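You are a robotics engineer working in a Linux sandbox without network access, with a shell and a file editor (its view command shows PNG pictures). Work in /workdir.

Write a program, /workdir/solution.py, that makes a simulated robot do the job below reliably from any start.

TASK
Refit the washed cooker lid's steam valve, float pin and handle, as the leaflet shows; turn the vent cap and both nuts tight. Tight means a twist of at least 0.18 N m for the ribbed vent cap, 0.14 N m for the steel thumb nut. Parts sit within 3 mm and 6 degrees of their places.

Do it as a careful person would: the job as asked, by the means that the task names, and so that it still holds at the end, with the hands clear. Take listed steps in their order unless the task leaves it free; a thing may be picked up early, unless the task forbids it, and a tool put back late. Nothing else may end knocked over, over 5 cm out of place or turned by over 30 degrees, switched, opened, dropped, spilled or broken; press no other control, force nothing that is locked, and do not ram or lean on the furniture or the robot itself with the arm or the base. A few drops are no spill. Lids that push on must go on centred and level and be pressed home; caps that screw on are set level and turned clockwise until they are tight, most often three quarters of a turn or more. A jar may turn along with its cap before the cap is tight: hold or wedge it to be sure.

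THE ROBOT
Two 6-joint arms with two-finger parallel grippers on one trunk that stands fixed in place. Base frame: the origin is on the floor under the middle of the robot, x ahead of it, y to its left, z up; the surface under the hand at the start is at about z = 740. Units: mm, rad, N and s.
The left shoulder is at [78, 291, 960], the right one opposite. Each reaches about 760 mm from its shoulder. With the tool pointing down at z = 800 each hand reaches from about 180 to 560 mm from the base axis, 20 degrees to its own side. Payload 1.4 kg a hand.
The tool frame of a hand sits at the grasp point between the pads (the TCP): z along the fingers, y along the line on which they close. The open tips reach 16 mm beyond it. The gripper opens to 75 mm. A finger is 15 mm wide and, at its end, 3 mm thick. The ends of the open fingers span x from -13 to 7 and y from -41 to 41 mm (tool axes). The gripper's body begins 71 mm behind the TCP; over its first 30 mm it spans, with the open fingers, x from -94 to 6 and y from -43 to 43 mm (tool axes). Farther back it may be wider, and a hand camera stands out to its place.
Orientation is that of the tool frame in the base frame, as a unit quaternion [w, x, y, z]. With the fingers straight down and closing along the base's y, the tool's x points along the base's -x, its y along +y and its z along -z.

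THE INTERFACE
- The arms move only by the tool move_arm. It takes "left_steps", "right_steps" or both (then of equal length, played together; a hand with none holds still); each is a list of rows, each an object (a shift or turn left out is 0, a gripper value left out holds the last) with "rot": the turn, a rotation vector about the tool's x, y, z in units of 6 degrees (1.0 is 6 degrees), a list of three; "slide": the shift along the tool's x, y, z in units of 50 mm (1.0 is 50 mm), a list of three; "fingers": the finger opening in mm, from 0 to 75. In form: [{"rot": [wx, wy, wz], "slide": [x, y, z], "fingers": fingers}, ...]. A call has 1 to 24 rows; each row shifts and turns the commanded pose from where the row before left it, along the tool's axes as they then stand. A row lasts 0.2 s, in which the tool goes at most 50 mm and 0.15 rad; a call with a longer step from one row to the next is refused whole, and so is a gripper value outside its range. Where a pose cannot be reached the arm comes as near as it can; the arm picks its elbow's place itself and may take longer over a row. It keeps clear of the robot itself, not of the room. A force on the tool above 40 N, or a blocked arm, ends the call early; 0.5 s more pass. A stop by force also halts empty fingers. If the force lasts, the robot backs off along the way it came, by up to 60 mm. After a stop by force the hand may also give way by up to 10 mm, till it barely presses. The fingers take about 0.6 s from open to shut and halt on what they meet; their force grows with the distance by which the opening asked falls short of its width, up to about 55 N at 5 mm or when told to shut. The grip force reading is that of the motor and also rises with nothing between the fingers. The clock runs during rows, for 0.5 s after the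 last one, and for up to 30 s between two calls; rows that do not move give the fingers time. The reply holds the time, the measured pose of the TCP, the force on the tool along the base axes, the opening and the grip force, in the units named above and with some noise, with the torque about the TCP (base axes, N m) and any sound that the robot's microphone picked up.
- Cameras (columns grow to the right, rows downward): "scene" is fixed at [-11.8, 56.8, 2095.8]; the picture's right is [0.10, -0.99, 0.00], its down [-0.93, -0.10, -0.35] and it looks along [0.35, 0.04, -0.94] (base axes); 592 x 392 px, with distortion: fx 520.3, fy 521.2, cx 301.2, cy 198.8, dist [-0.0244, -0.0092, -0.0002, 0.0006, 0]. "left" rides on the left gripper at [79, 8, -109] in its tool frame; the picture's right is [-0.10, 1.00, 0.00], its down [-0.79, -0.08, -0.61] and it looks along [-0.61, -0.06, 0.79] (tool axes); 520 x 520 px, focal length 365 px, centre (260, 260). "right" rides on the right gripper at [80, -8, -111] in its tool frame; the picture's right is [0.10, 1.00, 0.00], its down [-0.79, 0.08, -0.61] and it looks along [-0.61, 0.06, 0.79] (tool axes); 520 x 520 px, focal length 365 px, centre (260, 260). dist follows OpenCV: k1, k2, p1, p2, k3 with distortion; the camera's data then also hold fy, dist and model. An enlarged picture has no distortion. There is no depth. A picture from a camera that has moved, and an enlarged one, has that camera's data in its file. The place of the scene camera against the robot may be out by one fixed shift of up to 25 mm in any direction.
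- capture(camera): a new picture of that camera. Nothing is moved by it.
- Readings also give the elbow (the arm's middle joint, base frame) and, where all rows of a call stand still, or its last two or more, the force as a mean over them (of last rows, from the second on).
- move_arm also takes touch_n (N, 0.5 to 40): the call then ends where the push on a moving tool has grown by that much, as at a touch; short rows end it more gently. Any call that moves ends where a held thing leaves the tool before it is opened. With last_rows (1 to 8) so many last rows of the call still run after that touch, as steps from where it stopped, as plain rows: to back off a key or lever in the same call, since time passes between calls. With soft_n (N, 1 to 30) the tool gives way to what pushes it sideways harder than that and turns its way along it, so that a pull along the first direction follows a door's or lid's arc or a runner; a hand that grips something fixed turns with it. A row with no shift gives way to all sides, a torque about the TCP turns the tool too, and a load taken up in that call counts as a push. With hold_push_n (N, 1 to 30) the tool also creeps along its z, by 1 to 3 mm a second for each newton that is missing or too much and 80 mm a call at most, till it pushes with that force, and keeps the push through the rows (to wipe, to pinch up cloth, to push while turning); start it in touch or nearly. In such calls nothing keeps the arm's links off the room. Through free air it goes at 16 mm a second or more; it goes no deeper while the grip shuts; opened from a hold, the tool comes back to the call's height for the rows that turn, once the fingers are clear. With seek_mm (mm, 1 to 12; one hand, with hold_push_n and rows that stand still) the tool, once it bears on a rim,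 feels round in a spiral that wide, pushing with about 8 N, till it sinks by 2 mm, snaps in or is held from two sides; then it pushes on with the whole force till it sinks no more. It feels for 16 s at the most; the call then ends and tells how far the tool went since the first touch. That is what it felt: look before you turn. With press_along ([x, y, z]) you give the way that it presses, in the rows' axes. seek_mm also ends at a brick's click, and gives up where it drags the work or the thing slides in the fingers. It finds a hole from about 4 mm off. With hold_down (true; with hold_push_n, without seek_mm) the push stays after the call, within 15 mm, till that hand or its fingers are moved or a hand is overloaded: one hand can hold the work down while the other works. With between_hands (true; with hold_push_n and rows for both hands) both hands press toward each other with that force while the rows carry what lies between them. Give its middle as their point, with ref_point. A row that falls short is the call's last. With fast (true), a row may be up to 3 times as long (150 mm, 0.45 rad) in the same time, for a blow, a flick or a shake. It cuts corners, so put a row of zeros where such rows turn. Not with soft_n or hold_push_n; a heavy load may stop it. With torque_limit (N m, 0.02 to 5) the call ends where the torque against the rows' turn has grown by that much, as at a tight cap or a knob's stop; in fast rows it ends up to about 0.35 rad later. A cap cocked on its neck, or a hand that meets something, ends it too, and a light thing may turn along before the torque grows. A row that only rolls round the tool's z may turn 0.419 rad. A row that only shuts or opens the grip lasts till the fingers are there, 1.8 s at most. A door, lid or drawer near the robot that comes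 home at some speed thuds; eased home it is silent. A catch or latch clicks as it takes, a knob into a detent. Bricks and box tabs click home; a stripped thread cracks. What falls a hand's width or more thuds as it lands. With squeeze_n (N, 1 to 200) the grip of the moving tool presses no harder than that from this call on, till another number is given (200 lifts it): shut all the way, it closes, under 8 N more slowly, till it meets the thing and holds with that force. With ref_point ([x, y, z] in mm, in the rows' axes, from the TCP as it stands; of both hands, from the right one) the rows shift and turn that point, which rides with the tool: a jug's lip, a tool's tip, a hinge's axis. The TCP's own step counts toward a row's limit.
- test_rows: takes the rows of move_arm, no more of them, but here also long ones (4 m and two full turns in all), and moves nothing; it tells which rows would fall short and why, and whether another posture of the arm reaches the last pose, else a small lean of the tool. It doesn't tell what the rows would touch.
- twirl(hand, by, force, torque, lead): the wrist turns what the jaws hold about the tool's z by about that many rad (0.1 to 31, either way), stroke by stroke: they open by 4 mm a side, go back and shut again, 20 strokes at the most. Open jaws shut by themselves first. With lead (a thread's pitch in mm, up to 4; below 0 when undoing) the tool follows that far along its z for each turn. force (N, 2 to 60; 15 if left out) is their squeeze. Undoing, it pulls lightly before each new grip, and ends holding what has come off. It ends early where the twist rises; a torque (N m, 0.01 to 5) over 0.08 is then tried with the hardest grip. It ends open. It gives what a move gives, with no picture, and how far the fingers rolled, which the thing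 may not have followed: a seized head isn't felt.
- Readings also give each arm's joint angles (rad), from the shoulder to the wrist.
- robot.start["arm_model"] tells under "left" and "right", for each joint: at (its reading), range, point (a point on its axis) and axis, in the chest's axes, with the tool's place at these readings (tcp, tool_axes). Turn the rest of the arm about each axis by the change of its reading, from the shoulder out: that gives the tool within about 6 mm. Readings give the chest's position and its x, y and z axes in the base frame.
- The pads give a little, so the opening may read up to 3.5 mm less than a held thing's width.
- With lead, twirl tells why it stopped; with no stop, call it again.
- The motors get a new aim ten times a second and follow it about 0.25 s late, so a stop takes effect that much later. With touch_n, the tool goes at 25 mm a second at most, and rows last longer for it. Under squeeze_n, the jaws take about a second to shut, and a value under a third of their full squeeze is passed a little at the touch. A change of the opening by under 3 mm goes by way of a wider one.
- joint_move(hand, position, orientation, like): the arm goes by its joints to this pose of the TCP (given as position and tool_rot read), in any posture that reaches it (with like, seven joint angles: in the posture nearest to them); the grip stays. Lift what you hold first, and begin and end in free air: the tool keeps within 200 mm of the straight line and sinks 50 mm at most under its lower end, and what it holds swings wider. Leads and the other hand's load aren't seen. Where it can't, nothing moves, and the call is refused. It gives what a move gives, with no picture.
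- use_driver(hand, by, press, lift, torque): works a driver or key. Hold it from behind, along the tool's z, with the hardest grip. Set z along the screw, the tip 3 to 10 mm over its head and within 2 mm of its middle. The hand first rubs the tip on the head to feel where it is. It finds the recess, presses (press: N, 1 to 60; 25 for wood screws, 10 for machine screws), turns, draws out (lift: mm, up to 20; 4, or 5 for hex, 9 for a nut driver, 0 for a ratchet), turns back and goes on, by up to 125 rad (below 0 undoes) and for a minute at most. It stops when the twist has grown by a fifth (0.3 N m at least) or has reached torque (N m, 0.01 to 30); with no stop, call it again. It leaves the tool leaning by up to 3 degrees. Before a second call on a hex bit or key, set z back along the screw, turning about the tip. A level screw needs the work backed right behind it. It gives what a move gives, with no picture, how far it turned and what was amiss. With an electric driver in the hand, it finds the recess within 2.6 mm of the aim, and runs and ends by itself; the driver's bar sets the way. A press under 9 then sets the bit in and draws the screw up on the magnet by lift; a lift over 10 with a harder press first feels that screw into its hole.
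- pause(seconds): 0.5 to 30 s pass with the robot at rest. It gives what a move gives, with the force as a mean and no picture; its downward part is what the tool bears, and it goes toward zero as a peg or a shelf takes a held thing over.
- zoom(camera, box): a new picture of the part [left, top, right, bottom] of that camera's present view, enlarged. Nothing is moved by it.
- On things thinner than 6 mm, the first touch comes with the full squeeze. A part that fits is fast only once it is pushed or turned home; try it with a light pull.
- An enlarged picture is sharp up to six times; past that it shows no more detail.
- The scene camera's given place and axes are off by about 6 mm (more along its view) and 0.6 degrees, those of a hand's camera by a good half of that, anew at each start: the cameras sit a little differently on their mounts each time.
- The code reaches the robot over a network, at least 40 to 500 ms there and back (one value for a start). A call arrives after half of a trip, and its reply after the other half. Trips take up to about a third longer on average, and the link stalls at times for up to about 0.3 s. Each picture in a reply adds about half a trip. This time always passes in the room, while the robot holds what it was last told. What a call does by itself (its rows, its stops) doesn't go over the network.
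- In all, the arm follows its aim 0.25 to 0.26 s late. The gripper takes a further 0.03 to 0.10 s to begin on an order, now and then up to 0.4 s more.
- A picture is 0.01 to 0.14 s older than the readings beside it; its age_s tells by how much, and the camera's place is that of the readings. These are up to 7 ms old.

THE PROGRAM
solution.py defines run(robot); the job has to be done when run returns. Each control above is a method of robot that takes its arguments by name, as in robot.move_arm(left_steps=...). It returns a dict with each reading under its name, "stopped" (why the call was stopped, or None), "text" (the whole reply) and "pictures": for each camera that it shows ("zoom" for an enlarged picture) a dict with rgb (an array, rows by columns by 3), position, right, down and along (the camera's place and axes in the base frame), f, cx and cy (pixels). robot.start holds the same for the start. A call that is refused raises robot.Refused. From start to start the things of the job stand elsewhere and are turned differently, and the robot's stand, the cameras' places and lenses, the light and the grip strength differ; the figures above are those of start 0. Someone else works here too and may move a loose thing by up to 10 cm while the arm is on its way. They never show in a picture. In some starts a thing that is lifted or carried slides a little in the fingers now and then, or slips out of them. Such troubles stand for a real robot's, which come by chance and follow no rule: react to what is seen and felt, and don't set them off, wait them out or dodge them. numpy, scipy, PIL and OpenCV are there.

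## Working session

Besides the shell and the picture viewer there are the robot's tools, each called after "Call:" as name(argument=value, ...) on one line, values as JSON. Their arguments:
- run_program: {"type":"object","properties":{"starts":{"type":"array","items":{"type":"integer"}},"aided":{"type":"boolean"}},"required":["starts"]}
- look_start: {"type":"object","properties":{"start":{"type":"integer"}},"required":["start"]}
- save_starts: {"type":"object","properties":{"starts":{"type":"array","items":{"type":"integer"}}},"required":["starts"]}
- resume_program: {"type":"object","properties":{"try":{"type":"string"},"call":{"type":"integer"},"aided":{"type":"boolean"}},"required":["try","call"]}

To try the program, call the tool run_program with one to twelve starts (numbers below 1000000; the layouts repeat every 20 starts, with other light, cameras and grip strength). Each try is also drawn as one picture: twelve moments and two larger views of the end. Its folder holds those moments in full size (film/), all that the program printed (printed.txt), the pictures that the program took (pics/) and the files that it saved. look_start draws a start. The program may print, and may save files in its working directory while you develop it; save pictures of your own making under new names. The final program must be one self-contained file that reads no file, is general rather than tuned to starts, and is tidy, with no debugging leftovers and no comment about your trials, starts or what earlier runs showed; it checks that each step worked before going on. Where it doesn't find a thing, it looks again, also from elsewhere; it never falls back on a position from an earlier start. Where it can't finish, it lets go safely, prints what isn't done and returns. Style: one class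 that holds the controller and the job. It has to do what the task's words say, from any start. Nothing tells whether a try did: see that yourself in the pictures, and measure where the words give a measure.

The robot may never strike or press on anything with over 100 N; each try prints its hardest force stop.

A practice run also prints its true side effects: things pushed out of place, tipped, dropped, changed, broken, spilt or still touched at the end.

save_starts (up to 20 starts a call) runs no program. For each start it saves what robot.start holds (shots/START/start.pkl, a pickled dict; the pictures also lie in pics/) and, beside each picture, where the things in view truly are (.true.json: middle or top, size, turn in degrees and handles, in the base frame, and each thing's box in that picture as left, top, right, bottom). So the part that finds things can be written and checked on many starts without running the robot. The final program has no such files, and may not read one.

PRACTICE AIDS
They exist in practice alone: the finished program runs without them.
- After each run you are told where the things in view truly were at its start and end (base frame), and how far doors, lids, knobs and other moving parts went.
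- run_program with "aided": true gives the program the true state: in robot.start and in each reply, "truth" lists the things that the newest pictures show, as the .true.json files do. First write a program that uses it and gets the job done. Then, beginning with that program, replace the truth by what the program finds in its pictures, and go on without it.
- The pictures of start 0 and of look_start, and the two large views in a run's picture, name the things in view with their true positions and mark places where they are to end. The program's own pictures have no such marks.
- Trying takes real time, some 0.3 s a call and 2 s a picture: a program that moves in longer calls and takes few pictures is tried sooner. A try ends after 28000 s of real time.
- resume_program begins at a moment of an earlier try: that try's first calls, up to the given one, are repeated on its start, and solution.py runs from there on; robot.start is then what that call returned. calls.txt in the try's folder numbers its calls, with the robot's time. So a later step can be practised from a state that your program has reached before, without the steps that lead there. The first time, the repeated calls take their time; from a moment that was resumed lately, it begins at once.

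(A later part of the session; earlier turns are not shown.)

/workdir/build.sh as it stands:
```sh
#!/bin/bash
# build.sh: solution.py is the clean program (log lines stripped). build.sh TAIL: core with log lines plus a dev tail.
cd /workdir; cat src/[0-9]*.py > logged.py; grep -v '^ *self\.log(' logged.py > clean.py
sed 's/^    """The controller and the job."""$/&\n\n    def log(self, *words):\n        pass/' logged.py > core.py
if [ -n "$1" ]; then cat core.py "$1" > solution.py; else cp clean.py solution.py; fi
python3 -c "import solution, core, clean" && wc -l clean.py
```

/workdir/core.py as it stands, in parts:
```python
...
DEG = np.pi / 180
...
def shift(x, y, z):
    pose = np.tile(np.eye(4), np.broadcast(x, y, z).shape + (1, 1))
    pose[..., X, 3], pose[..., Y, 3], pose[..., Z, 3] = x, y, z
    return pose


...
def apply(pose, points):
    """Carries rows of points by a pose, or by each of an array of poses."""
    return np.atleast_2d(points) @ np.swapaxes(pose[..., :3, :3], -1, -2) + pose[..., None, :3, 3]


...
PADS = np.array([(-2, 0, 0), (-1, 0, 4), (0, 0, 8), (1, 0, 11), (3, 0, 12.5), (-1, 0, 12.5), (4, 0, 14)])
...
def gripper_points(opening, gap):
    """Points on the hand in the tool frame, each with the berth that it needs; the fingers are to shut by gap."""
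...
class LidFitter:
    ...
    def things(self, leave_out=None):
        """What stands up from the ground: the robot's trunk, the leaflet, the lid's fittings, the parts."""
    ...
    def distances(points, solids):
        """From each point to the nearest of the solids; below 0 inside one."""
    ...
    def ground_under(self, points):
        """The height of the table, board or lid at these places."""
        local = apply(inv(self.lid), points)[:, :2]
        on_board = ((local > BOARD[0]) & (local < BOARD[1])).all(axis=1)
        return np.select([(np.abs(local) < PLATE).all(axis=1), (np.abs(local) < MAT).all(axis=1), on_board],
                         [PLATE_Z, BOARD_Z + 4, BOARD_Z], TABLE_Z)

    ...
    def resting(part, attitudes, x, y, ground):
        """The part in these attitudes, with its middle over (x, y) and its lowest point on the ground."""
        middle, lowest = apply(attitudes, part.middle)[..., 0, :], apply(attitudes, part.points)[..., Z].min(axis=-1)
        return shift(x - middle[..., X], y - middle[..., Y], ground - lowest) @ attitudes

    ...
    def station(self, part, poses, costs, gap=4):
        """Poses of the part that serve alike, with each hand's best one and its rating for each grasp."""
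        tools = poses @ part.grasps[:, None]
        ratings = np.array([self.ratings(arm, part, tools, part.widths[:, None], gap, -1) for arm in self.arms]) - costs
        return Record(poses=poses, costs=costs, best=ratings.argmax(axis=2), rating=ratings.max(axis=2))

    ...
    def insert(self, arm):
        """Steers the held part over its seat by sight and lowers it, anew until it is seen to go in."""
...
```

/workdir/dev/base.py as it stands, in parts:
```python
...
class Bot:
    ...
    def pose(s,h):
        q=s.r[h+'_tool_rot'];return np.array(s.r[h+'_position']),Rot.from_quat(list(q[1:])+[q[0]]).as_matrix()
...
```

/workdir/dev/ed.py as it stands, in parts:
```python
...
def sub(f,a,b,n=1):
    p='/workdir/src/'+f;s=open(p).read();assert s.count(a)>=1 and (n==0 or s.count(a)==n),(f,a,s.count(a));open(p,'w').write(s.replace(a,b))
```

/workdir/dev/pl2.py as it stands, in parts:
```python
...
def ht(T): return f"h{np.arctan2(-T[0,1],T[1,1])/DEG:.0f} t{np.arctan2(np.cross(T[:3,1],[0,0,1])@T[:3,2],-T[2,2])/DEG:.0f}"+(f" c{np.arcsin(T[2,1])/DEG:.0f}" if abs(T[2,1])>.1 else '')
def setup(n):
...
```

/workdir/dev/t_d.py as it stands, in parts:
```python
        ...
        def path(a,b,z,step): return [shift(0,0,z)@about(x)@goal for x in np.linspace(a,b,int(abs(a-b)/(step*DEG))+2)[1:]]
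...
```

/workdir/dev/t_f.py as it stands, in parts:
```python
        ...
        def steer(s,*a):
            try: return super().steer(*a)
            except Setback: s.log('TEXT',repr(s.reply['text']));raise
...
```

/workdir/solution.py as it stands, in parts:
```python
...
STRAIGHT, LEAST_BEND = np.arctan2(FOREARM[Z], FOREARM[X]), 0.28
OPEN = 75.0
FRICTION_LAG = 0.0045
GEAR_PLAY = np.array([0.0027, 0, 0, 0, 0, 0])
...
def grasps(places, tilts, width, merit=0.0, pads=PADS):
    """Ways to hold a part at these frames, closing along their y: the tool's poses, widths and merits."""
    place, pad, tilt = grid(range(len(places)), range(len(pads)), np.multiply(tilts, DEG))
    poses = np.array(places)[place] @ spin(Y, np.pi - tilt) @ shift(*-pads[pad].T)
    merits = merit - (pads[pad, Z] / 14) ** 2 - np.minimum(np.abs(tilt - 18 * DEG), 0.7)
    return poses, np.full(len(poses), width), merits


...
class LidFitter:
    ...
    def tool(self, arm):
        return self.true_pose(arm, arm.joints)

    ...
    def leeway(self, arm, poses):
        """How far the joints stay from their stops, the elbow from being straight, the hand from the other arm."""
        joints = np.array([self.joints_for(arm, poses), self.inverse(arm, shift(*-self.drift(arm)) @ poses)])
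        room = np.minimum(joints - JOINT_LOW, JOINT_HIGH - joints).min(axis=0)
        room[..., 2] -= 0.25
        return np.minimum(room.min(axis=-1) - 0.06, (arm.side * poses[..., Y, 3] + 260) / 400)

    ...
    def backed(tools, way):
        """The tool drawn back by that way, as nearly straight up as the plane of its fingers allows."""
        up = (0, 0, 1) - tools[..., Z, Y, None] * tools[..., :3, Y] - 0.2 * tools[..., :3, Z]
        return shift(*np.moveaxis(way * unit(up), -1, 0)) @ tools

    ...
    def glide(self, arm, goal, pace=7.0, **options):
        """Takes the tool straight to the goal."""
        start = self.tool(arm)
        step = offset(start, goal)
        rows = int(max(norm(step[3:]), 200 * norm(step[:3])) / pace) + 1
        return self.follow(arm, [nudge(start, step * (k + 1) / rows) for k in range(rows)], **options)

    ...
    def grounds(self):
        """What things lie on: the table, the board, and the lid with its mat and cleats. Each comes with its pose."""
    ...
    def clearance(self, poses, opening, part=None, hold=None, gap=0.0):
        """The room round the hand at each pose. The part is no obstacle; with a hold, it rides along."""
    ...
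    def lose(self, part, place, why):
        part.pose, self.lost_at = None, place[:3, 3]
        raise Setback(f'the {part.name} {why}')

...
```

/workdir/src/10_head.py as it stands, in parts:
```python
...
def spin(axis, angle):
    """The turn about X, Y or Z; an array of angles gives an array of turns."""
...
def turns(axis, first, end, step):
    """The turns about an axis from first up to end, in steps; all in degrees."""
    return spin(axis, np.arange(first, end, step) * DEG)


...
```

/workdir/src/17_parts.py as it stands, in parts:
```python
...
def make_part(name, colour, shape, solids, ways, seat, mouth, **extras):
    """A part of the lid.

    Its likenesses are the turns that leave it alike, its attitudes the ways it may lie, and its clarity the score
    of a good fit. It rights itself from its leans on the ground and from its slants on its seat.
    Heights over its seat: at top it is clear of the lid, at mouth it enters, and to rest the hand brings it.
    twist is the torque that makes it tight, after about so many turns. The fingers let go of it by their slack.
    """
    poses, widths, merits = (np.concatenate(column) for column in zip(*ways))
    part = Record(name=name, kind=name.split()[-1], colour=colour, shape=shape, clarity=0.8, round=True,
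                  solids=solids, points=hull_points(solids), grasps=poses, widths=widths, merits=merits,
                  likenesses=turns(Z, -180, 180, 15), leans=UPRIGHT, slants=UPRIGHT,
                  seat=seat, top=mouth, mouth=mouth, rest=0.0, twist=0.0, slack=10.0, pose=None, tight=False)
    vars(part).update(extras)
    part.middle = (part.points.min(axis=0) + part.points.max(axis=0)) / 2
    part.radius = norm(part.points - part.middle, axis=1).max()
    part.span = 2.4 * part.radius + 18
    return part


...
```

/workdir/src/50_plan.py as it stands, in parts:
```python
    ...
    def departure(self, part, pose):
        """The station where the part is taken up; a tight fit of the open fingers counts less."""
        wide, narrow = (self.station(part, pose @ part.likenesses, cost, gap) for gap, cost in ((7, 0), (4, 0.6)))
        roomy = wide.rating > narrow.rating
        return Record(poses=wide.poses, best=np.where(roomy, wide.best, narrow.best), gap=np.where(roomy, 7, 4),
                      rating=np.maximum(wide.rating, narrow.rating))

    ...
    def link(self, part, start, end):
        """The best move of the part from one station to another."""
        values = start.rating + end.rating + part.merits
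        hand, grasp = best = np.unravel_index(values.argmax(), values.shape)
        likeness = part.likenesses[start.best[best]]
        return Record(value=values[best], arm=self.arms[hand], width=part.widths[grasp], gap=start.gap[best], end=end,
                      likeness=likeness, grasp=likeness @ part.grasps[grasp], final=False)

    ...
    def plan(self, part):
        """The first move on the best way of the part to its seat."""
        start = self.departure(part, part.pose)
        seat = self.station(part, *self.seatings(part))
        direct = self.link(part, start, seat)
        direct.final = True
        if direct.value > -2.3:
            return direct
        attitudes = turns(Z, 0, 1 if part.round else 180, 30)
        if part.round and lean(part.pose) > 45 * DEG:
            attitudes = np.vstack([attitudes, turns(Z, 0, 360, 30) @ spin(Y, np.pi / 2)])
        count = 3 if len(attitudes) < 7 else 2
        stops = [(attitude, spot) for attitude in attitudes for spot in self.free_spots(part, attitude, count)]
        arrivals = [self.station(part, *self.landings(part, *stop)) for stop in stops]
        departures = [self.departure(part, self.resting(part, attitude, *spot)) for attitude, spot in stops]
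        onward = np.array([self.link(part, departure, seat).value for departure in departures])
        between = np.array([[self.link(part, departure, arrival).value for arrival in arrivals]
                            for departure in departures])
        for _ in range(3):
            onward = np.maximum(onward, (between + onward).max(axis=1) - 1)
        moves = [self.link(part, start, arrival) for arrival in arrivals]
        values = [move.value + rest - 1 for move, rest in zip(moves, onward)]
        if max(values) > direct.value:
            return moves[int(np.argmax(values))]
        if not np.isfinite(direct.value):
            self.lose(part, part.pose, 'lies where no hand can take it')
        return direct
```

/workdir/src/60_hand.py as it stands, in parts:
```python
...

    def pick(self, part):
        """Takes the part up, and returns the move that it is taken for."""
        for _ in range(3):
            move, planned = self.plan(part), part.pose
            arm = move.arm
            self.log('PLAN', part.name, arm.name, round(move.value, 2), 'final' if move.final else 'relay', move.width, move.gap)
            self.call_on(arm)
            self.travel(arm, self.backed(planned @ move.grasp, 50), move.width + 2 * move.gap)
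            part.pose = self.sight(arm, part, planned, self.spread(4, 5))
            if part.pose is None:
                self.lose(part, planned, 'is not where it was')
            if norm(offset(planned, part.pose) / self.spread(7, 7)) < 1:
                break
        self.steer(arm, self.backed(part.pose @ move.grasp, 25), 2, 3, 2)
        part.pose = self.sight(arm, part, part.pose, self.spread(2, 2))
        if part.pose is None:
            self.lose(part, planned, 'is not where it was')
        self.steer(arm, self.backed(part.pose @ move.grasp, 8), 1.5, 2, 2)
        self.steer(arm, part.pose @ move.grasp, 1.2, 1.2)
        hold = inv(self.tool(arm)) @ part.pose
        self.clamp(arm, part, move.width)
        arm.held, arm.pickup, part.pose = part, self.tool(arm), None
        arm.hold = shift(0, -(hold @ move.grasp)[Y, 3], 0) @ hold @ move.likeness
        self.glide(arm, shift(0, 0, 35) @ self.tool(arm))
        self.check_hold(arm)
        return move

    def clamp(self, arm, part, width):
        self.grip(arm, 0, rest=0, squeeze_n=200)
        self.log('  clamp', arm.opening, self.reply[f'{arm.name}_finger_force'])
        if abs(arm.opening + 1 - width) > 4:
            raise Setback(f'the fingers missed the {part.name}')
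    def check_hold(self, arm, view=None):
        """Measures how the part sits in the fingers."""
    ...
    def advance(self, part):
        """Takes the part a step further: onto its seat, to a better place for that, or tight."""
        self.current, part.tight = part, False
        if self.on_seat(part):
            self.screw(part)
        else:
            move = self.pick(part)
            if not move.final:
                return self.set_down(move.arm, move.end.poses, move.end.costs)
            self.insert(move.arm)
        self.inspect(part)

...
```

```bash
cd /workdir && cat > dev/map.py <<'EOF'
import sys;sys.path.insert(0,'/workdir/dev')
from pl2 import *
n,k=int(sys.argv[1]),int(sys.argv[2])
s=setup(n)
for p in s.parts[:k]: p.pose=s.lid@p.seat
for p in s.parts[k+1:]: p.pose=shift(300,900,740)
p=s.parts[k];print(p.name,s.lid[:3,3],p.pose[:3,3])
ys=np.arange(400,-401,-25)
print('    '+''.join(f'{y:5d}' for y in ys))
for x in range(760,620,-10):
    row=''
    for y in ys:
        g=s.ground_under(np.array([[x,y,0.]]))[0];p.pose=s.resting(p,np.eye(4),x,y,g)
        if g>760: row+='  lid';continue
        if s.distances(apply(p.pose,p.points),s.things(p)).min()<3: row+='    #';continue
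        v=(s.station(p,p.pose@p.likenesses,0,4).rating+p.merits).max()
        row+=f'{v:5.1f}' if np.isfinite(v) else '    .'
    print(x,row,flush=True)
EOF
time python3 dev/map.py 16 7
```

```text
right nut [565.  -83.  777.5] [ 676. -148.  752.]
      400  375  350  325  300  275  250  225  200  175  150  125  100   75   50   25    0  -25  -50  -75 -100 -125 -150 -175 -200 -225 -250 -275 -300 -325 -350 -375 -400
760     .    .    .    #    #    #    #    #    #    #    #    #    #    #    #    #    #    #    #    #    #    #    #    #    #    #    .    .    .    . -4.3 -3.9    .
750  -3.5 -3.4 -2.4 -2.2 -2.1 -2.2 -2.4 -3.4 -3.5 -3.7 -4.0    .    .    .    .    .    .    .    .    .    .    .    .    . -3.5 -3.4 -2.4 -2.2 -2.0 -1.7 -3.9 -3.4 -3.5
740  -1.9 -1.6 -1.5 -1.4 -1.4 -1.4 -1.5 -1.6 -1.8 -2.3 -3.4 -3.7    .    .    .    .    .    .    .    .    .    . -3.9 -3.7 -1.9 -1.7 -1.5 -1.4 -1.4 -1.4 -3.9 -1.6 -1.9
730  -1.3 -1.2 -1.2 -1.2 -1.2 -1.2 -1.2 -1.2 -1.3 -1.5 -1.7 -2.4 -3.6 -4.1    .    .    .    .    .    .    .    . -3.8 -2.2 -1.3 -1.2 -1.2 -1.2 -1.2 -1.2 -3.7 -1.2 -1.3
720  -1.2 -1.2 -1.2 -1.2 -1.2 -1.2 -1.2 -1.2 -1.2 -1.2 -1.3 -1.5 -2.0 -3.5 -4.1    .    .    .    .    .    . -4.2 -1.7 -1.4 -1.2 -1.2 -1.2 -1.2 -1.2 -1.2 -3.5 -1.2 -1.2
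710  -1.2 -1.1 -1.1 -1.1 -1.1 -1.1 -1.1 -1.1 -1.1 -1.2 -1.2 -1.2 -1.4 -1.9 -3.5 -4.1    .    .    .    .    . -3.5 -1.4 -1.2 -1.2 -1.1 -1.1 -1.1 -1.1 -1.1 -3.5 -1.1 -1.1
700  -1.1 -1.1 -1.1 -1.1 -1.1 -1.1 -1.1 -1.1 -1.1 -1.1 -1.1 -1.2 -1.2 -1.3 -1.8 -3.5 -4.2    .    .    . -5.2 -1.7 -1.4 -1.1 -1.1 -1.1 -1.1 -1.1 -1.1 -1.1 -3.4 -1.1 -1.1
690  -1.0 -1.0 -1.0 -1.0 -1.0 -1.0 -1.0 -1.0 -1.0 -1.1 -1.1 -1.1 -1.2 -1.2 -1.3 -2.3 -3.5    .    .    . -3.3 -2.0 -1.3 -1.2 -1.0 -1.0 -1.0 -1.0 -1.0 -1.0 -3.1 -1.0 -1.0
680  -1.0 -1.0 -1.0 -1.0 -1.0 -1.0 -1.0 -1.0 -1.0 -1.0 -1.0 -1.1 -1.1 -1.2 -1.2 -3.3 -4.4    .    .    . -7.4 -3.2 -1.4 -1.2 -1.0 -1.0 -1.0 -1.0 -1.0 -1.0 -2.3 -1.0 -1.0
670  -1.0 -0.9 -0.9 -0.9 -0.9 -0.9 -0.9 -0.9 -0.9 -1.0 -1.0 -1.0 -1.1 -1.1 -1.6 -8.8    .    .    .    .    .    . -3.4 -2.3 -2.0 -1.2 -0.9 -0.9 -0.9 -0.9 -2.0 -0.9 -0.9
660  -0.9 -0.9 -0.9 -0.9 -0.9 -0.9 -0.9 -0.9 -0.9 -0.9 -0.9 -1.0 -1.0 -1.1 -1.5    .    .    .    .    .    .    . -3.5 -3.3 -3.0 -1.2 -0.9 -0.9 -0.9 -0.9 -1.9 -0.9 -0.9
650  -0.9 -0.8 -0.8 -0.8 -0.8 -0.8 -0.8 -0.8 -0.9 -0.9 -0.9 -0.9 -1.0 -1.0 -1.5    .    .    .    .    .    .    .    .    .    . -1.2 -0.8 -0.8 -0.8 -0.8 -1.9 -0.8 -0.9
640  -0.8 -0.8 -0.8 -0.8 -0.8 -0.8 -0.8 -0.8 -0.8 -0.8 -0.9 -0.9 -0.9 -1.0 -1.5  lid  lid  lid  lid  lid  lid  lid  lid  lid -9.0 -1.2 -0.8 -0.8 -0.8 -0.8 -1.9 -0.8 -0.8
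630  -0.8 -0.8 -0.7 -0.7 -0.8 -0.8 -0.7 -0.8 -0.8 -0.8 -0.8 -0.9 -0.9 -0.9 -1.4  lid  lid  lid  lid  lid  lid  lid  lid  lid -7.4 -1.1 -0.7 -0.7 -0.7 -0.7 -1.8 -0.8 -0.8
real	0m14.942s
user	0m12.893s
sys	0m2.191s
```

```bash
cd /workdir && ls runs/043_start256 | head -20; cat dev/sum.py; cat dev/truthinit.py | head -40; python3 - <<'EOF'
import sys;sys.path.insert(0,'/workdir/dev')
from pl2 import *
for n in range(20):
    s=setup(n)
    print(n,'lid',s.lid[:2,3].round(),' '.join(f"{p.kind[:4]}({c[0]:.0f},{c[1]:.0f}|{min(np.hypot(c[0]-60,c[1]-300),np.hypot(c[0]-60,c[1]+300)):.0f})" for p in s.parts for c in [apply(p.pose,p.middle)[0]]))
EOF
```

```text
calls.txt
film
film.png
pics
printed.txt
solution.py
# sum.py RUN: per start the last inspection of body and ball, the final twists, setbacks
import sys,glob,re
for d in sorted(glob.glob(f'/workdir/runs/{sys.argv[1]}_start*')):
    L=open(d+'/log.txt').read().split('\n');o=[]
    for n in ('valve body','valve ball'):
        l=[x for x in L if f'INSPECT {n}' in x]
        if l: v=[float(a) for a in re.findall(r'-?\d+\.?\d*',l[-1].split(n)[1])];o.append(f'{n[6:]} s{v[0]} dz{v[7]:.1f}')
    for n in ('vent cap','left nut','right nut'):
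        l=[x for x in L if f'TURN {n}' in x]
        if l: m=re.search(r'(\d+\.?\d*) firm (\d).*twist (\S+) (\S+)',l[-1]);o.append(f'{n[:5]} n{len(l)} {float(m[1]):.0f}d f{m[2]} tw{float(m[3])-float(m[4]):.2f}')
    print(d.split('start')[1],' | '.join(o),[x for x in L if 'END' in x][-1:], 'sounds',sum('heard' in x or 'thud' in x for x in L))
import numpy as np,pickle,json,glob
KEY={'sealing ring':'ring','valve body':'body','valve ball':'ball','vent cap':'cap','float pin':'pin','handle':'handle','left nut':'nut','right nut':'nut'}
LIDS={0:(565,17),1:(515,-33),2:(515,-133),3:(515,17),4:(615,-33),5:(515,17),6:(515,67),7:(515,-83),8:(665,-83),9:(515,67),10:(515,67),11:(515,-33),12:(515,17),13:(515,-33),14:(515,-83),15:(515,-33),16:(565,-83),17:(515,-83),18:(515,67),19:(515,-83)}
def truth(n):
    t=json.load(open(glob.glob(f'/workdir/shots/{n%20}/pics/*scene.true.json')[0]))
    return t if isinstance(t,list) else next(v for v in t.values() if isinstance(v,list) and v and isinstance(v[0],dict))
def init(s,M,n,off=(0,0,0)):
    """rough part poses from the saved truth"""
    T=truth(n);nuts=sorted([t for t in T if 'nut' in t['name']],key=lambda t:-t['centre'][1]);spin,shift,DEG=M['spin'],M['shift'],M['DEG']
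    for p in s.parts:
        t=nuts.pop(0) if 'nut' in p.name else next(t for t in T if KEY[p.name] in t['name'].split())
        tl=t['tilt']*DEG
        A=spin(2,t['yaw']*DEG)@(spin(0,tl) if p.name=='handle' and tl>1 else spin(1,tl if tl>1 and 'ball' not in p.name else 0))
        c=(p.points.min(0)+p.points.max(0))/2
        p.pose=shift(*(np.array(t['centre'])+off))@A@shift(*-c)
0 lid [565.  17.] ring(334,97|341) body(637,426|591) ball(426,461|400) cap(676,314|616) pin(405,407|361) hand(472,-286|412) nut(397,31|431) nut(534,-176|490)
1 lid [515. -33.] ring(598,134|563) body(354,288|294) ball(357,378|307) cap(614,318|554) pin(392,236|338) hand(510,-198|461) nut(388,-223|337) nut(589,-255|531)
2 lid [ 515. -133.] ring(280,-19|357) body(603,105|577) ball(595,294|535) cap(529,85|516) pin(435,359|380) hand(386,-328|327) nut(500,-288|440) nut(596,-380|542)
3 lid [515.  17.] ring(497,178|454) body(467,330|408) ball(535,487|510) cap(629,362|572) pin(352,140|333) hand(378,-133|359) nut(400,-193|356) nut(593,-202|542)
4 lid [615. -33.] ring(370,274|311) body(496,196|448) ball(544,475|515) cap(733,215|678) pin(498,414|453) hand(470,-308|410) nut(474,-151|440) nut(667,-275|608)
5 lid [515.  17.] ring(414,282|354) body(551,388|499) ball(628,171|582) cap(461,537|466) pin(544,185|497) hand(352,-161|323) nut(520,-223|466) nut(432,-261|374)
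6 lid [515.  67.] ring(261,394|222) body(501,509|488) ball(488,324|429) cap(364,347|308) pin(574,523|560) hand(609,-137|573) nut(380,-38|414) nut(418,-108|406)
7 lid [515. -83.] ring(497,163|458) body(564,276|505) ball(487,60|490) cap(369,215|320) pin(425,253|368) hand(375,-257|318) nut(347,-40|387) nut(357,-108|354)
8 lid [665. -83.] ring(465,284|405) body(501,117|477) ball(496,215|444) cap(576,197|526) pin(755,159|709) hand(519,-323|460) nut(544,-200|494) nut(712,-345|654)
9 lid [515.  67.] ring(429,581|464) body(547,226|493) ball(577,390|525) cap(391,227|339) pin(393,414|352) hand(578,-149|540) nut(516,-196|468) nut(386,-209|338)
10 lid [515.  67.] ring(324,128|315) body(348,218|299) ball(612,392|560) cap(615,249|557) pin(473,543|479) hand(545,-99|525) nut(361,-105|359) nut(478,-240|422)
11 lid [515. -33.] ring(297,216|251) body(522,175|479) ball(458,426|417) cap(468,277|409) pin(361,83|371) hand(356,-219|307) nut(350,-22|402) nut(539,-329|480)
12 lid [515.  17.] ring(427,528|432) body(357,196|315) ball(501,291|441) cap(602,325|543) pin(596,239|539) hand(555,-213|503) nut(365,91|370) nut(348,-11|408)
13 lid [515. -33.] ring(498,405|450) body(393,402|348) ball(550,168|507) cap(364,223|314) pin(574,110|548) hand(461,-189|416) nut(508,-301|448) nut(511,-347|453)
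14 lid [515. -83.] ring(306,-130|299) body(578,197|528) ball(374,359|319) cap(602,117|572) pin(475,100|461) hand(510,-248|453) nut(568,-291|508) nut(567,-343|509)
15 lid [515. -33.] ring(506,143|473) body(583,279|523) ball(388,223|337) cap(502,474|475) pin(396,356|341) hand(373,-136|353) nut(373,19|421) nut(555,-263|496)
16 lid [565. -83.] ring(463,114|444) body(397,326|338) ball(527,238|471) cap(405,232|352) pin(549,299|489) hand(432,-155|399) nut(438,-4|480) nut(676,-148|634)
17 lid [515. -83.] ring(422,150|392) body(495,146|461) ball(433,329|374) cap(597,232|541) pin(379,278|320) hand(348,-267|290) nut(557,-248|500) nut(577,-331|518)
18 lid [515.  67.] ring(284,160|264) body(537,256|479) ball(395,520|401) cap(484,556|495) pin(611,302|551) hand(372,-213|324) nut(345,-33|391) nut(547,-174|503)
19 lid [515. -83.] ring(348,38|389) body(468,412|423) ball(550,392|499) cap(597,282|537) pin(571,182|524) hand(487,77|482) nut(355,-227|304) nut(499,-367|444)
```

```bash
cd /workdir && grep -l "no hand can take" runs/*/printed.txt | xargs grep -c "no hand can take"; cp -r src dev/src_042 && cat dev/ed.py && python3 - <<'EOF'
import sys;sys.path.insert(0,'/workdir/dev')
from ed import sub
sub('src/10_head.py','OPEN = 75.0\n','OPEN, SHUT = 75.0, 2.0\n')
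sub('src/50_plan.py','likeness=likeness, grasp=likeness @ part.grasps[grasp], final=False)','likeness=likeness, grasp=likeness @ part.grasps[grasp], final=False, push=None)')
sub('src/50_plan.py','''        if not np.isfinite(direct.value):
            self.lose(part, part.pose, 'lies where no hand can take it')
        return direct
''','''        if np.isfinite(direct.value):
            return direct
        pushes = [push for heading in turns(Z, -180, 180, 15) for push in self.pushes(part, heading)]
        if not pushes:
            self.lose(part, part.pose, 'lies where no hand can take it')
        return max(pushes, key=lambda push: push.value)

    def pushes(self, part, heading):
        """The moves in which the edge of the shut fingers slides a part against this heading, to where it can be gripped."""
        points, middle, along = apply(part.pose, part.points), apply(part.pose, part.middle)[0], -heading[:3, X]
        ground, behind = points[:, Z].min(), ((middle - points) @ along).max() + 13
        starts = (shift(*middle[:2], ground + 10) @ heading @ shift(behind, 0, 0) @ spin(Y, np.pi)
                  @ turns(X, -60, 61, 2.5) @ shift(0, 0, -9))
        ratings = np.inf
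        for way in range(0, 121, 15):
            push = shift(*way * along)
            moved = apply(push, points + (0, 0, 2))
            ratings = np.minimum(ratings, [self.ratings(arm, part, push @ starts, np.array(SHUT), 0, 0)
                                           for arm in self.arms])
            blocked = self.distances(moved, self.grounds() + self.things(part)).min() < 1
            if not np.isfinite(ratings.max()) or way and (blocked or self.ground_under(moved).min() < ground - 5):
                return
            ease = (self.departure(part, push @ part.pose).rating + part.merits).max()
            if way and np.isfinite(ease):
                hand, start = np.unravel_index(ratings.argmax(), ratings.shape)
                yield Record(value=ratings.max() + ease - way / 100, arm=self.arms[hand], width=SHUT, gap=0,
                             grasp=inv(part.pose) @ starts[start], final=False, push=shift(*(way + 5) * along))
''')
sub('src/60_hand.py','''    def pick(self, part):
        """Takes the part up, and returns the move that it is taken for."""
''','''    def approach(self, part):
        """Brings a hand to the part by sight, and returns the move that it has come for."""
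''')
sub('src/60_hand.py','''        self.steer(arm, part.pose @ move.grasp, 1.2, 1.2)
        hold = inv(self.tool(arm)) @ part.pose
''','''        self.steer(arm, part.pose @ move.grasp, 1.2, 1.2)
        return move

    def slide(self, arm, part, push):
        """Pushes the part along the ground and draws the hand away; the part is to be looked for there."""
        self.lost_at, part.pose = (push @ part.pose)[:3, 3], None
        self.glide(arm, push @ self.tool(arm), pace=4)
        self.glide(arm, self.backed(self.tool(arm) @ shift(-10, 0, 0), 50))

    def pick(self, arm, part, move):
        """Takes up the part that lies between the fingers."""
        hold = inv(self.tool(arm)) @ part.pose
''')
sub('src/60_hand.py','''        self.check_hold(arm)
        return move
''','''        self.check_hold(arm)
''')
sub('src/60_hand.py','''            move = self.pick(part)
''','''            move = self.approach(part)
            if move.push is not None:
                return self.slide(move.arm, part, move.push)
            self.pick(move.arm, part, move)
''')
EOF
./build.sh; cp dev/clean_042.py solution.py; cat dev/t_f.py; grep -n "" runs/043_start256/calls.txt | sed -n '1,3p'; wc -l runs/043_start256/calls.txt
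```

```text
runs/034_start4/printed.txt:4
runs/035_start69/printed.txt:4
runs/035_start78/printed.txt:1
runs/040_start204/printed.txt:1
runs/040_start206/printed.txt:1
runs/040_start208/printed.txt:1
runs/041_start228/printed.txt:1
runs/041_start231/printed.txt:10
runs/043_start256/printed.txt:22
import re
def sub(f,a,b,n=1):
    p='/workdir/src/'+f;s=open(p).read();assert s.count(a)>=1 and (n==0 or s.count(a)==n),(f,a,s.count(a));open(p,'w').write(s.replace(a,b))
1592 clean.py


import time,sys,os,re,traceback; sys.path.insert(0,'/workdir/dev')
import devmix
MAXSET,MAXT=10,5200
def run(robot):
    class F(devmix.make(LidFitter,globals())):
        def advance(s,part):
            s.step=part.name;s.save_state(part.name);s.log('cpu',round(time.process_time()));super().advance(part)
        def log(s,*a):
            super().log(*a)
            s.nset=getattr(s,'nset',0)+(a[0]=='SETBACK')
            if not getattr(s,'over',0) and (a[0]=='SETBACK' and s.nset>MAXSET or time.time()-s.t0>MAXT): s.over=1;raise TimeoutError('dev limit')
        def travel(s,*a): s.log('   steer travel');return super().travel(*a)
        def steer(s,*a):
            try: return super().steer(*a)
            except Setback: s.log('TEXT',repr(s.reply['text']));raise
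        def calibrate(s,arm): s.step='cal';super().calibrate(arm)
        def search(s): s.step='search';super().search();s.log('searched')
        def pick(s,part): s.step=part.name+' pick';return super().pick(part)
        def insert(s,arm): s.step=arm.held.name+' insert';return super().insert(arm)
        def inspect(s,part): s.step=part.name+' inspect';return super().inspect(part)
        def screw(s,part): s.step=part.name+' screw';return super().screw(part)
        def set_down(s,arm,*a): s.step=arm.held.name+' down';return super().set_down(arm,*a)
    s=F(robot);s.resume()
    try: s.run();s.log('END',[p.name for p in s.unfinished()],'cpu',round(time.process_time()))
    except Exception: s.log(traceback.format_exc())
    finally: s.flush()
1:1 3.3 s move_arm
2:2 4.4 s joint_move
3:3 5.7 s pause
979 runs/043_start256/calls.txtTraceback (most recent call last):
  File "<stdin>", line 3, in <module>
  File "/workdir/dev/ed.py", line 3, in sub
    p='/workdir/src/'+f;s=open(p).read();assert s.count(a)>=1 and (n==0 or s.count(a)==n),(f,a,s.count(a));open(p,'w').write(s.replace(a,b))
                          ~~~~^^^
FileNotFoundError: [Errno 2] No such file or directory: '/workdir/src/src/10_head.py'
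```

```bash
cd /workdir && python3 - <<'EOF'
import sys;sys.path.insert(0,'/workdir/dev')
from ed import sub
sub('10_head.py','OPEN = 75.0\n','OPEN, SHUT = 75.0, 2.0\n')
sub('17_parts.py','''rest=0.0, twist=0.0, slack=10.0, pose=None, tight=False)''','''rest=0.0, twist=0.0, slack=10.0,
                  pose=None, tight=False, stranded=False)''')
sub('50_plan.py','likeness=likeness, grasp=likeness @ part.grasps[grasp], final=False)','likeness=likeness, grasp=likeness @ part.grasps[grasp], final=False, push=None)')
sub('50_plan.py','''        if not np.isfinite(direct.value):
            self.lose(part, part.pose, 'lies where no hand can take it')
        return direct
''','''        return direct if np.isfinite(direct.value) else self.plan_push(part)

    def plan_push(self, part):
        """The best push for a part that cannot be gripped, once a second look has borne that out."""
        moves = [move for heading in turns(Z, -180, 180, 15) if part.stranded for move in self.pushes(part, heading)]
        part.stranded = True
        if not moves:
            self.lose(part, part.pose, 'lies where no hand can take it')
        return max(moves, key=lambda move: move.value)

    def pushes(self, part, heading):
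        """The moves at this heading in which the edge of the shut fingers slides a part to where it can be gripped."""
        points, middle, along = apply(part.pose, part.points), apply(part.pose, part.middle)[0], -heading[:3, X]
        ground, behind = points[:, Z].min(), ((middle - points) @ along).max() + 13
        starts = (shift(*middle[:2], ground + 10) @ heading @ shift(behind, 0, 0) @ spin(Y, np.pi)
                  @ turns(X, -60, 61, 2.5) @ shift(0, 0, -9))
        ratings = np.inf
        for way in range(0, 121, 15):
            push = shift(*way * along)
            moved = apply(push, points + (0, 0, 2))
            ratings = np.minimum(ratings, [self.ratings(arm, part, push @ starts, np.array(SHUT), 0, 0)
                                           for arm in self.arms])
            blocked = self.distances(moved, self.grounds() + self.things(part)).min() < 1
            if not np.isfinite(ratings.max()) or way and (blocked or self.ground_under(moved).min() < ground - 5):
                return
            ease = (self.departure(part, push @ part.pose).rating + part.merits).max() if way else -np.inf
            if np.isfinite(ease):
                hand, start = np.unravel_index(ratings.argmax(), ratings.shape)
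                yield Record(value=ratings.max() + ease - way / 100, arm=self.arms[hand], width=SHUT, gap=0,
                             grasp=inv(part.pose) @ starts[start], final=False, push=shift(*(way + 5) * along))
''')
sub('60_hand.py','''    def pick(self, part):
        """Takes the part up, and returns the move that it is taken for."""
''','''    def approach(self, part):
        """Brings a hand to the part by sight, and returns the move that it has come for."""
''')
sub('60_hand.py','''        self.steer(arm, part.pose @ move.grasp, 1.2, 1.2)
        hold = inv(self.tool(arm)) @ part.pose
''','''        self.steer(arm, part.pose @ move.grasp, 1.2, 1.2)
        return move

    def slide(self, arm, part, push):
        """Pushes the part along the ground and draws the hand away; the part is to be looked for there."""
        self.lost_at, part.pose = (push @ part.pose)[:3, 3], None
        self.glide(arm, push @ self.tool(arm), pace=4)
        self.glide(arm, self.backed(self.tool(arm) @ shift(-10, 0, 0), 50))

    def pick(self, arm, part, move):
        """Takes up the part that lies between the fingers."""
        hold = inv(self.tool(arm)) @ part.pose
''')
sub('60_hand.py','''        self.check_hold(arm)
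        return move
''','''        self.check_hold(arm)
''')
sub('60_hand.py','''            move = self.pick(part)
''','''            move = self.approach(part)
            if move.push is not None:
                return self.slide(move.arm, part, move.push)
            self.pick(move.arm, part, move)
''')
EOF
sed -i 's/def pick(s,part): s.step=part.name+. pick.;return super().pick(part)/def approach(s,part): s.step=part.name+" pick";return super().approach(part)/' dev/t_f.py
./build.sh; cp dev/clean_042.py solution.py
cat > dev/map2.py <<'EOF'
import sys;sys.path.insert(0,'/workdir/dev')
from pl2 import *
n,k=int(sys.argv[1]),int(sys.argv[2])
s=setup(n)
for p in s.parts[:k]: p.pose=s.lid@p.seat
p=s.parts[k];p.stranded=True
for xy in sys.argv[3:]:
    x,y=map(float,xy.split(','));t0=time.time()
    g=s.ground_under(np.array([[x,y,0.]]))[0];p.pose=P=s.resting(p,np.eye(4),x,y,g)
    try: m=s.plan(p)
    except Setback: print(xy,g,'none',round(time.time()-t0));continue
    T=P@m.grasp
    if m.push is None: print(xy,'grasp',round(m.value,1),ht(T));continue
    print(xy,g,m.arm.name,round(m.value,1),ht(T),'push',m.push[:2,3].round(),'leeway',s.leeway(m.arm,np.array([T,m.push@T])),'room',s.clearance(np.array([T,m.push@T]),2,p),round(time.time()-t0),flush=True)
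EOF
python3 dev/map2.py 16 7 701,-59 690,-50 680,-50 680,-75 700,-25 710,-50 720,-75 720,-100 730,-100 710,0 725,30 740,-120 660,-30 665,0
```

```text
1592 clean.py
701,-59 752.0 none 2
690,-50 752.0 none 2
680,-50 752.0 none 2
680,-75 752.0 none 2
700,-25 752.0 none 2
710,-50 752.0 none 2
720,-75 752.0 none 2
720,-100 752.0 none 2
730,-100 752.0 none 2
710,0 752.0 none 2
725,30 752.0 none 3
740,-120 752.0 none 2
660,-30 756.0 none 2
665,0 756.0 none 2Traceback (most recent call last):
  File "<stdin>", line 3, in <module>
  File "/workdir/dev/ed.py", line 3, in sub
    p='/workdir/src/'+f;s=open(p).read();assert s.count(a)>=1 and (n==0 or s.count(a)==n),(f,a,s.count(a));open(p,'w').write(s.replace(a,b))
                                                ^^^^^^^^^^^^^^^^^^^^^^^^^^^^^^^^^^^^^^^^^
AssertionError: ('10_head.py', 'OPEN = 75.0\n', 0)
```

```bash
cd /workdir && python3 - <<'EOF'
import sys;sys.path.insert(0,'/workdir/dev')
from ed import sub
sub('15_things.py','OPEN = 75.0\n','OPEN, SHUT = 75.0, 2.0\n')
sub('17_parts.py','''rest=0.0, twist=0.0, slack=10.0, pose=None, tight=False)''','''rest=0.0, twist=0.0, slack=10.0,
                  pose=None, tight=False, stranded=False)''')
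sub('50_plan.py','likeness=likeness, grasp=likeness @ part.grasps[grasp], final=False)','likeness=likeness, grasp=likeness @ part.grasps[grasp], final=False, push=None)')
sub('50_plan.py','''        if not np.isfinite(direct.value):
            self.lose(part, part.pose, 'lies where no hand can take it')
        return direct
''','''        return direct if np.isfinite(direct.value) else self.plan_push(part)

    def plan_push(self, part):
        """The best push for a part that cannot be gripped, once a second look has borne that out."""
        moves = [move for heading in turns(Z, -180, 180, 15) if part.stranded for move in self.pushes(part, heading)]
        part.stranded = True
        if not moves:
            self.lose(part, part.pose, 'lies where no hand can take it')
        return max(moves, key=lambda move: move.value)

    def pushes(self, part, heading):
        """The moves at this heading in which the edge of the shut fingers slides a part to where it can be gripped."""
        points, middle, along = apply(part.pose, part.points), apply(part.pose, part.middle)[0], -heading[:3, X]
        ground, behind = points[:, Z].min(), ((middle - points) @ along).max() + 13
        starts = (shift(*middle[:2], ground + 10) @ heading @ shift(behind, 0, 0) @ spin(Y, np.pi)
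                  @ turns(X, -60, 61, 2.5) @ shift(0, 0, -9))
        ratings = np.inf
        for way in range(0, 121, 15):
            push = shift(*way * along)
            moved = apply(push, points + (0, 0, 2))
            ratings = np.minimum(ratings, [self.ratings(arm, part, push @ starts, np.array(SHUT), 0, 0)
                                           for arm in self.arms])
            blocked = self.distances(moved, self.grounds() + self.things(part)).min() < 1
            if not np.isfinite(ratings.max()) or way and (blocked or self.ground_under(moved).min() < ground - 5):
                return
            ease = (self.departure(part, push @ part.pose).rating + part.merits).max() if way else -np.inf
            if np.isfinite(ease):
                hand, start = np.unravel_index(ratings.argmax(), ratings.shape)
                yield Record(value=ratings.max() + ease - way / 100, arm=self.arms[hand], width=SHUT, gap=0,
                             grasp=inv(part.pose) @ starts[start], final=False, push=shift(*(way + 5) * along))
''')
sub('60_hand.py','''    def pick(self, part):
        """Takes the part up, and returns the move that it is taken for."""
''','''    def approach(self, part):
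        """Brings a hand to the part by sight, and returns the move that it has come for."""
''')
sub('60_hand.py','''        self.steer(arm, part.pose @ move.grasp, 1.2, 1.2)
        hold = inv(self.tool(arm)) @ part.pose
''','''        self.steer(arm, part.pose @ move.grasp, 1.2, 1.2)
        return move

    def slide(self, arm, part, push):
        """Pushes the part along the ground and draws the hand away; the part is to be looked for there."""
        self.lost_at, part.pose = (push @ part.pose)[:3, 3], None
        self.glide(arm, push @ self.tool(arm), pace=4)
        self.glide(arm, self.backed(self.tool(arm) @ shift(-10, 0, 0), 50))

    def pick(self, arm, part, move):
        """Takes up the part that lies between the fingers."""
        hold = inv(self.tool(arm)) @ part.pose
''')
sub('60_hand.py','''        self.check_hold(arm)
        return move
''','''        self.check_hold(arm)
''')
sub('60_hand.py','''            move = self.pick(part)
''','''            move = self.approach(part)
            if move.push is not None:
                return self.slide(move.arm, part, move.push)
            self.pick(move.arm, part, move)
''')
EOF
./build.sh; cp dev/clean_042.py solution.py; grep -c approach dev/t_f.py
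python3 dev/map2.py 16 7 701,-59 690,-50 680,-50 680,-75 700,-25 710,-50 720,-75 720,-100 730,-100 710,0 725,30 740,-120 660,-30 665,0
```

```text
1632 clean.py
1
701,-59 752.0 none 3
690,-50 752.0 none 2
680,-50 752.0 none 2
680,-75 752.0 none 2
700,-25 752.0 none 3
710,-50 752.0 none 3
720,-75 752.0 none 3
720,-100 752.0 none 3
730,-100 752.0 none 3
710,0 752.0 none 3
725,30 752.0 none 3
740,-120 752.0 none 3
660,-30 756.0 none 3
665,0 756.0 none 3
```

```bash
cd /workdir && cat > dev/far2.py <<'EOF'
import sys;sys.path.insert(0,'/workdir/dev')
from pl2 import *
s=setup(16)
for p in s.parts[:7]: p.pose=s.lid@p.seat
p=s.parts[7];arm=s.arms[1]
x,y=map(float,sys.argv[1].split(','));tilt=float(sys.argv[2])
p.pose=s.resting(p,np.eye(4),x,y,752)
C=np.arange(-60,61,5)
G=gripper_points(2,0)
print('    ',''.join(f'{c:9d}' for c in C if abs(c)>20))
for h in range(-180,180,15):
    T=shift(x,y,762)@spin(Z,h*DEG)@shift(24,0,0)@spin(Y,np.pi-tilt*DEG)@spin(X,C*DEG)@shift(0,0,-9)
    lw=s.leeway(arm,T);c=s.clearance(T,2,p)
    if (lw>0).any():
        print(f'{h:4d}',''.join(f'{a:5.2f}{b:4.0f}' if a>0 else '        .' for a,b,k in zip(lw,c,C) if abs(k)>20))
        i=np.where(lw>0,c,-99).argmax();d=s.distances(apply(T[i],G[:,:3]),s.grounds()+s.things(p))-G[:,3]
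        print('        worst',G[d.argmin()],apply(T[i],G[d.argmin(),:3]))
EOF
python3 dev/far2.py 701,-59 0
```

```text
           -60      -55      -50      -45      -40      -35      -30      -25       25       30       35       40       45       50       55       60
-105  0.04 -26        .        .        .        .        .        .        .        .        .        .        .        .        .        .        .
        worst [   6.  -15. -101.    8.] [[597.08 -49.79 804.01]]
 -90  0.25 -22 0.23 -14 0.21  -9 0.20  -8 0.18  -5 0.02  -4        .        .        .        .        .        .        .        .        .        .
        worst [   6.  -45. -101.    8.] [[601.04 -77.   826.3 ]]
 -75  0.43 -22 0.43 -14 0.43 -11 0.32  -1 0.11   2        .        .        .        .        .        .        .        .        .        .        .
        worst [ 6.5 -4.  16.2  0. ] [[707.04 -75.5  753.91]]
 -60  0.42 -22 0.33 -14 0.19  -7        .        .        .        .        .        .        .        .        .        .        .        .        .
        worst [-26. -45. -71.   8.] [[ 647.88 -147.41  778.95]]
  90         .        .        .        .        .        .        .        .        .        .        .        .        .        .        . 0.10 -24
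        worst [   6.   15. -101.    8.] [[598.24 -41.   804.01]]
 105         .        .        .        .        .        .        .        .        .        .        .        . 0.09 -15 0.28 -11 0.41 -17 0.50 -22
        worst [ -26.   15. -101.    8.] [[597.35 -35.01 821.22]]
 120         .        .        .        .        .        .        .        .        .        .        . 0.18 -20 0.35 -21 0.36 -24 0.36 -18 0.37 -23
        worst [-26.  15. -71.   8.] [[611.8  -52.77 795.6 ]]
 135         .        .        .        .        .        .        .        .        .        . 0.04 -17 0.10 -19 0.12 -23 0.14 -20 0.16 -18 0.19 -22
        worst [-36.5   26.   -62.     6.02] [[614.36 -60.08 805.25]]
```

```bash
cd /workdir && for t in -30 -15 15 30; do echo tilt $t; python3 dev/far2.py 701,-59 $t | grep -v worst; done
```

```text
tilt -30
           -60      -55      -50      -45      -40      -35      -30      -25       25       30       35       40       45       50       55       60
 -75         . 0.03 -25 0.07 -22 0.11 -20 0.05 -16        .        .        .        .        .        .        .        .        .        .        .
 -60  0.17 -32 0.02 -25        .        .        .        .        .        .        .        .        .        .        .        .        .        .
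 105         .        .        .        .        .        .        .        .        .        .        .        .        .        . 0.16 -25 0.11 -37
 120         .        .        .        .        .        .        .        .        .        .        . 0.08 -25 0.04 -23 0.00 -27        .        .
tilt -15
           -60      -55      -50      -45      -40      -35      -30      -25       25       30       35       40       45       50       55       60
 -90  0.05 -24 0.05 -24 0.05 -23 0.06 -21 0.06 -17 0.07  -9        .        .        .        .        .        .        .        .        .        .
 -75  0.22 -24 0.24 -23 0.26 -22 0.28 -15 0.09  -8        .        .        .        .        .        .        .        .        .        .        .
 -60  0.32 -21 0.19 -14        .        .        .        .        .        .        .        .        .        .        .        .        .        .
 105         .        .        .        .        .        .        .        .        .        .        .        .        . 0.16 -23 0.31 -23 0.33 -24
 120         .        .        .        .        .        .        .        .        .        .        . 0.21 -18 0.21 -24 0.19 -23 0.17 -25 0.16 -37
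 135         .        .        .        .        .        .        .        .        . 0.00 -20        .        .        .        .        .        .
tilt 15
           -60      -55      -50      -45      -40      -35      -30      -25       25       30       35       40       45       50       55       60
-105  0.21 -24 0.14 -23 0.08 -16 0.01 -18        .        .        .        .        .        .        .        .        .        .        .        .
 -90  0.45 -24 0.41 -18 0.37 -15 0.29 -12 0.04 -17        .        .        .        .        .        .        .        .        .        .        .
 -75  0.63 -24 0.57 -17 0.47  -9 0.32  -1 0.10   1        .        .        .        .        .        .        .        .        .        .        .
 -60  0.52 -24 0.44 -16 0.33 -17 0.18 -18        .        .        .        .        .        .        .        .        .        .        .        .
 -45  0.21 -10 0.12 -10        .        .        .        .        .        .        .        .        .        .        .        .        .        .
  90         .        .        .        .        .        .        .        .        .        .        .        .        . 0.10 -17 0.23 -23 0.31 -24
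 105         .        .        .        .        .        .        .        .        .        .        .        . 0.23 -18 0.38 -16 0.49 -17 0.56 -24
 120         .        .        .        .        .        .        .        .        .        .        . 0.11 -18 0.33 -21 0.48 -17 0.55 -18 0.57 -24
 135         .        .        .        .        .        .        .        .        .        .        .        . 0.24 -23 0.28 -19 0.33 -20 0.38 -24
 150         .        .        .        .        .        .        .        .        .        .        .        .        .        . 0.05 -19 0.12 -18
tilt 30
           -60      -55      -50      -45      -40      -35      -30      -25       25       30       35       40       45       50       55       60
-105  0.34 -26 0.13 -19        .        .        .        .        .        .        .        .        .        .        .        .        .        .
 -90  0.58 -26 0.47 -25 0.31 -22 0.06 -19        .        .        .        .        .        .        .        .        .        .        .        .
 -75  0.65 -26 0.57 -19 0.45 -12 0.30 -13 0.06  -9        .        .        .        .        .        .        .        .        .        .        .
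 -60  0.59 -26 0.53 -19 0.44 -16 0.32 -21 0.15 -14        .        .        .        .        .        .        .        .        .        .        .
 -45  0.40 -23 0.36 -15 0.29 -12 0.19 -12 0.02 -16        .        .        .        .        .        .        .        .        .        .        .
  75         .        .        .        .        .        .        .        .        .        .        .        .        . 0.03 -22 0.10 -25 0.12 -26
  90         .        .        .        .        .        .        .        .        .        .        . 0.08 -14 0.24 -16 0.35 -18 0.42 -20 0.46 -26
 105         .        .        .        .        .        .        .        .        .        .        . 0.14 -26 0.33 -19 0.46 -20 0.55 -19 0.61 -26
 120         .        .        .        .        .        .        .        .        .        .        .        . 0.27 -19 0.43 -18 0.55 -19 0.64 -26
 135         .        .        .        .        .        .        .        .        .        .        .        .        . 0.23 -16 0.41 -20 0.54 -26
 150         .        .        .        .        .        .        .        .        .        .        .        .        .        .        . 0.22 -19
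```

```bash
cd /workdir && cat > dev/map3.py <<'EOF'
import sys;sys.path.insert(0,'/workdir/dev')
from pl2 import *
n,k=16,7
s=setup(n)
for p in s.parts[:k]: p.pose=s.lid@p.seat
p=s.parts[k]
slack=float(sys.argv[1])
G,W,M=grasps(shift(0,0,np.array([14.5,16.5])),np.arange(20,62,1),21.7,0,PADS[-1:])
H=turns(Z,-90,90,5)
ys=np.arange(60,-161,-20);P=gripper_points(29.7,4)
print('   '+''.join(f'{y:7d}' for y in ys))
for x in range(730,660,-10):
    row=''
    for y in ys:
        g=s.ground_under(np.array([[x,y,0.]]))[0];p.pose=s.resting(p,np.eye(4),x,y,g)
        T=(p.pose@H@G[:,None]).reshape(-1,4,4);best=-99;w=''
        for arm in s.arms:
            ok=s.leeway(arm,T)>-slack
            if ok.any():
                c=np.minimum(s.clearance(T[ok],29.7,p,gap=4),s.clearance(s.backed(T[ok],25),29.7,p))
                if c.max()>best:
                    best=c.max();t=T[ok][c.argmax()];d=s.distances(apply(t,P[:,:3]),s.grounds()+s.things(p))-P[:,3];w='c' if P[d.argmin(),0]>40 else 'f'
                    if (x,y)==(700,-60): note=(ht(t),t[:3,3],P[d.argmin()],apply(t,P[d.argmin(),:3]),d.min())
        row+=f'{best:6.1f}{w}'
    print(x,row,flush=True)
print(note)
EOF
python3 dev/map3.py 0; python3 dev/map3.py 0.08;  python3 dev/far2.py 735,-115 0
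```

```text
        60     40     20      0    -20    -40    -60    -80   -100   -120   -140   -160
730   -0.1c  -5.5c -99.0 -99.0 -99.0 -31.0c -25.6c -20.2c -12.1c  -1.3c   5.3c  13.2f
720    8.0c   2.6c  -2.8c -10.8c -28.3c -22.9c -17.5c -12.2c  -6.2c   5.3c  13.2f  13.2f
710   13.2f  10.6c   5.3c  -2.8c -10.8c -14.9c  -9.5c  -4.2c   1.1c   6.3c  13.2f  13.2f
700   13.2f  13.2f  10.1f   5.3c  -5.5c  -6.8c  -6.7f  -1.5c   6.4c  11.6c  13.2f  13.2f
690   13.2f  13.1f   7.1f   4.5f   2.6c  -8.7f  -6.8c   1.1c   6.5f   8.2f  12.1f  13.2f
680   13.1f   9.2f   3.7f   1.4f  -0.6f  -4.9f  -4.2c  -0.7f   1.1f   3.5f   7.4f  10.5f
670   12.1f   5.1f  -0.6f  -1.4f  -2.7f  -4.5f  -3.9f  -4.5f  -2.8f  -1.6f   3.7f   5.4f
('h10 t49', array([692.18, -61.38, 780.7 ]), array([  6.,  15., -71.,   8.]), array([[632.93, -56.6 , 822.76]]), np.float64(-4.779848098754883))
        60     40     20      0    -20    -40    -60    -80   -100   -120   -140   -160
730    2.6c  -2.8c  -8.1c -99.0 -33.6c -28.3c -22.9c -17.5c  -9.5c  -0.7c   8.0c  13.2f
720   10.6c   5.3c  -0.1c  -8.1c -25.6c -20.2c -14.9c  -9.5c  -4.0c   7.1c  13.2f  13.2f
710   13.2f  13.2f   8.0c  -0.1c  -8.1c -12.2c  -6.8c  -1.5c   1.1c   8.0c  13.2f  13.2f
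700   13.2f  13.2f  10.8f   8.0c  -0.1c  -5.6f  -5.8f   1.1c   8.9f  11.6c  13.2f  13.2f
690   13.2f  13.2f   7.6f   5.1f   3.2f  -5.6f  -6.6f   3.7c   6.8f   9.4f  12.5f  13.2f
680   13.2f   9.2f   4.1f   1.5f  -0.2f  -2.8c  -1.5c  -0.5f   1.5f   3.7f   7.4f  12.4f
670   12.2f   5.3c  -0.4f  -1.1f  -2.6f  -4.5f  -3.8f  -4.5f  -2.7f  -1.6f   4.0f   5.7f
('h10 t48', array([692.39, -61.34, 780.84]), array([  6.,  15., -71.,   8.]), array([[633.87, -56.43, 823.89]]), np.float64(-3.9249324798583984))
           -60      -55      -50      -45      -40      -35      -30      -25       25       30       35       40       45       50       55       60
-105  0.12 -22 0.09 -14 0.06  -7 0.03  -0 0.01   2        .        .        .        .        .        .        .        .        .        .        .
        worst [ 6.5 -4.  16.2  0. ] [[ 731.98 -132.31  753.91]]
 -90  0.32 -20 0.30 -14 0.29  -7 0.25   1 0.00   2        .        .        .        .        .        .        .        .        .        .        .
        worst [ 6.5 -4.  16.2  0. ] [[ 736.56 -132.5   753.91]]
 -75  0.45  -9 0.36  -7 0.22  -5        .        .        .        .        .        .        .        .        .        .        .        .        .
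        worst [  6. -45. -71.   8.] [[ 652.52 -155.73  778.95]]
 -60  0.10  -7        .        .        .        .        .        .        .        .        .        .        .        .        .        .        .
        worst [   6.  -45. -101.    8.] [[ 642.01 -189.47  778.03]]
  90         .        .        .        .        .        .        .        .        .        .        .        .        .        .        . 0.07 -30
        worst [ -44.    0. -166.   55.] [[583.45 -47.   849.5 ]]
 105         .        .        .        .        .        .        .        .        .        .        .        .        . 0.21 -19 0.35 -17 0.44 -22
        worst [ -60.   15. -101.    8.] [[617.91 -59.41 812.81]]
 120         .        .        .        .        .        .        .        .        .        .        .        . 0.24 -21 0.28 -24 0.29 -18 0.30 -22
        worst [-94.  15. -71.   8.] [[611.8  -49.88 795.6 ]]
 135         .        .        .        .        .        .        .        .        .        .        . 0.00  -6 0.02  -3 0.05  -8 0.08 -14 0.11 -22
        worst [-94. -15. -71.   8.] [[619.06 -64.06 829.18]]
```

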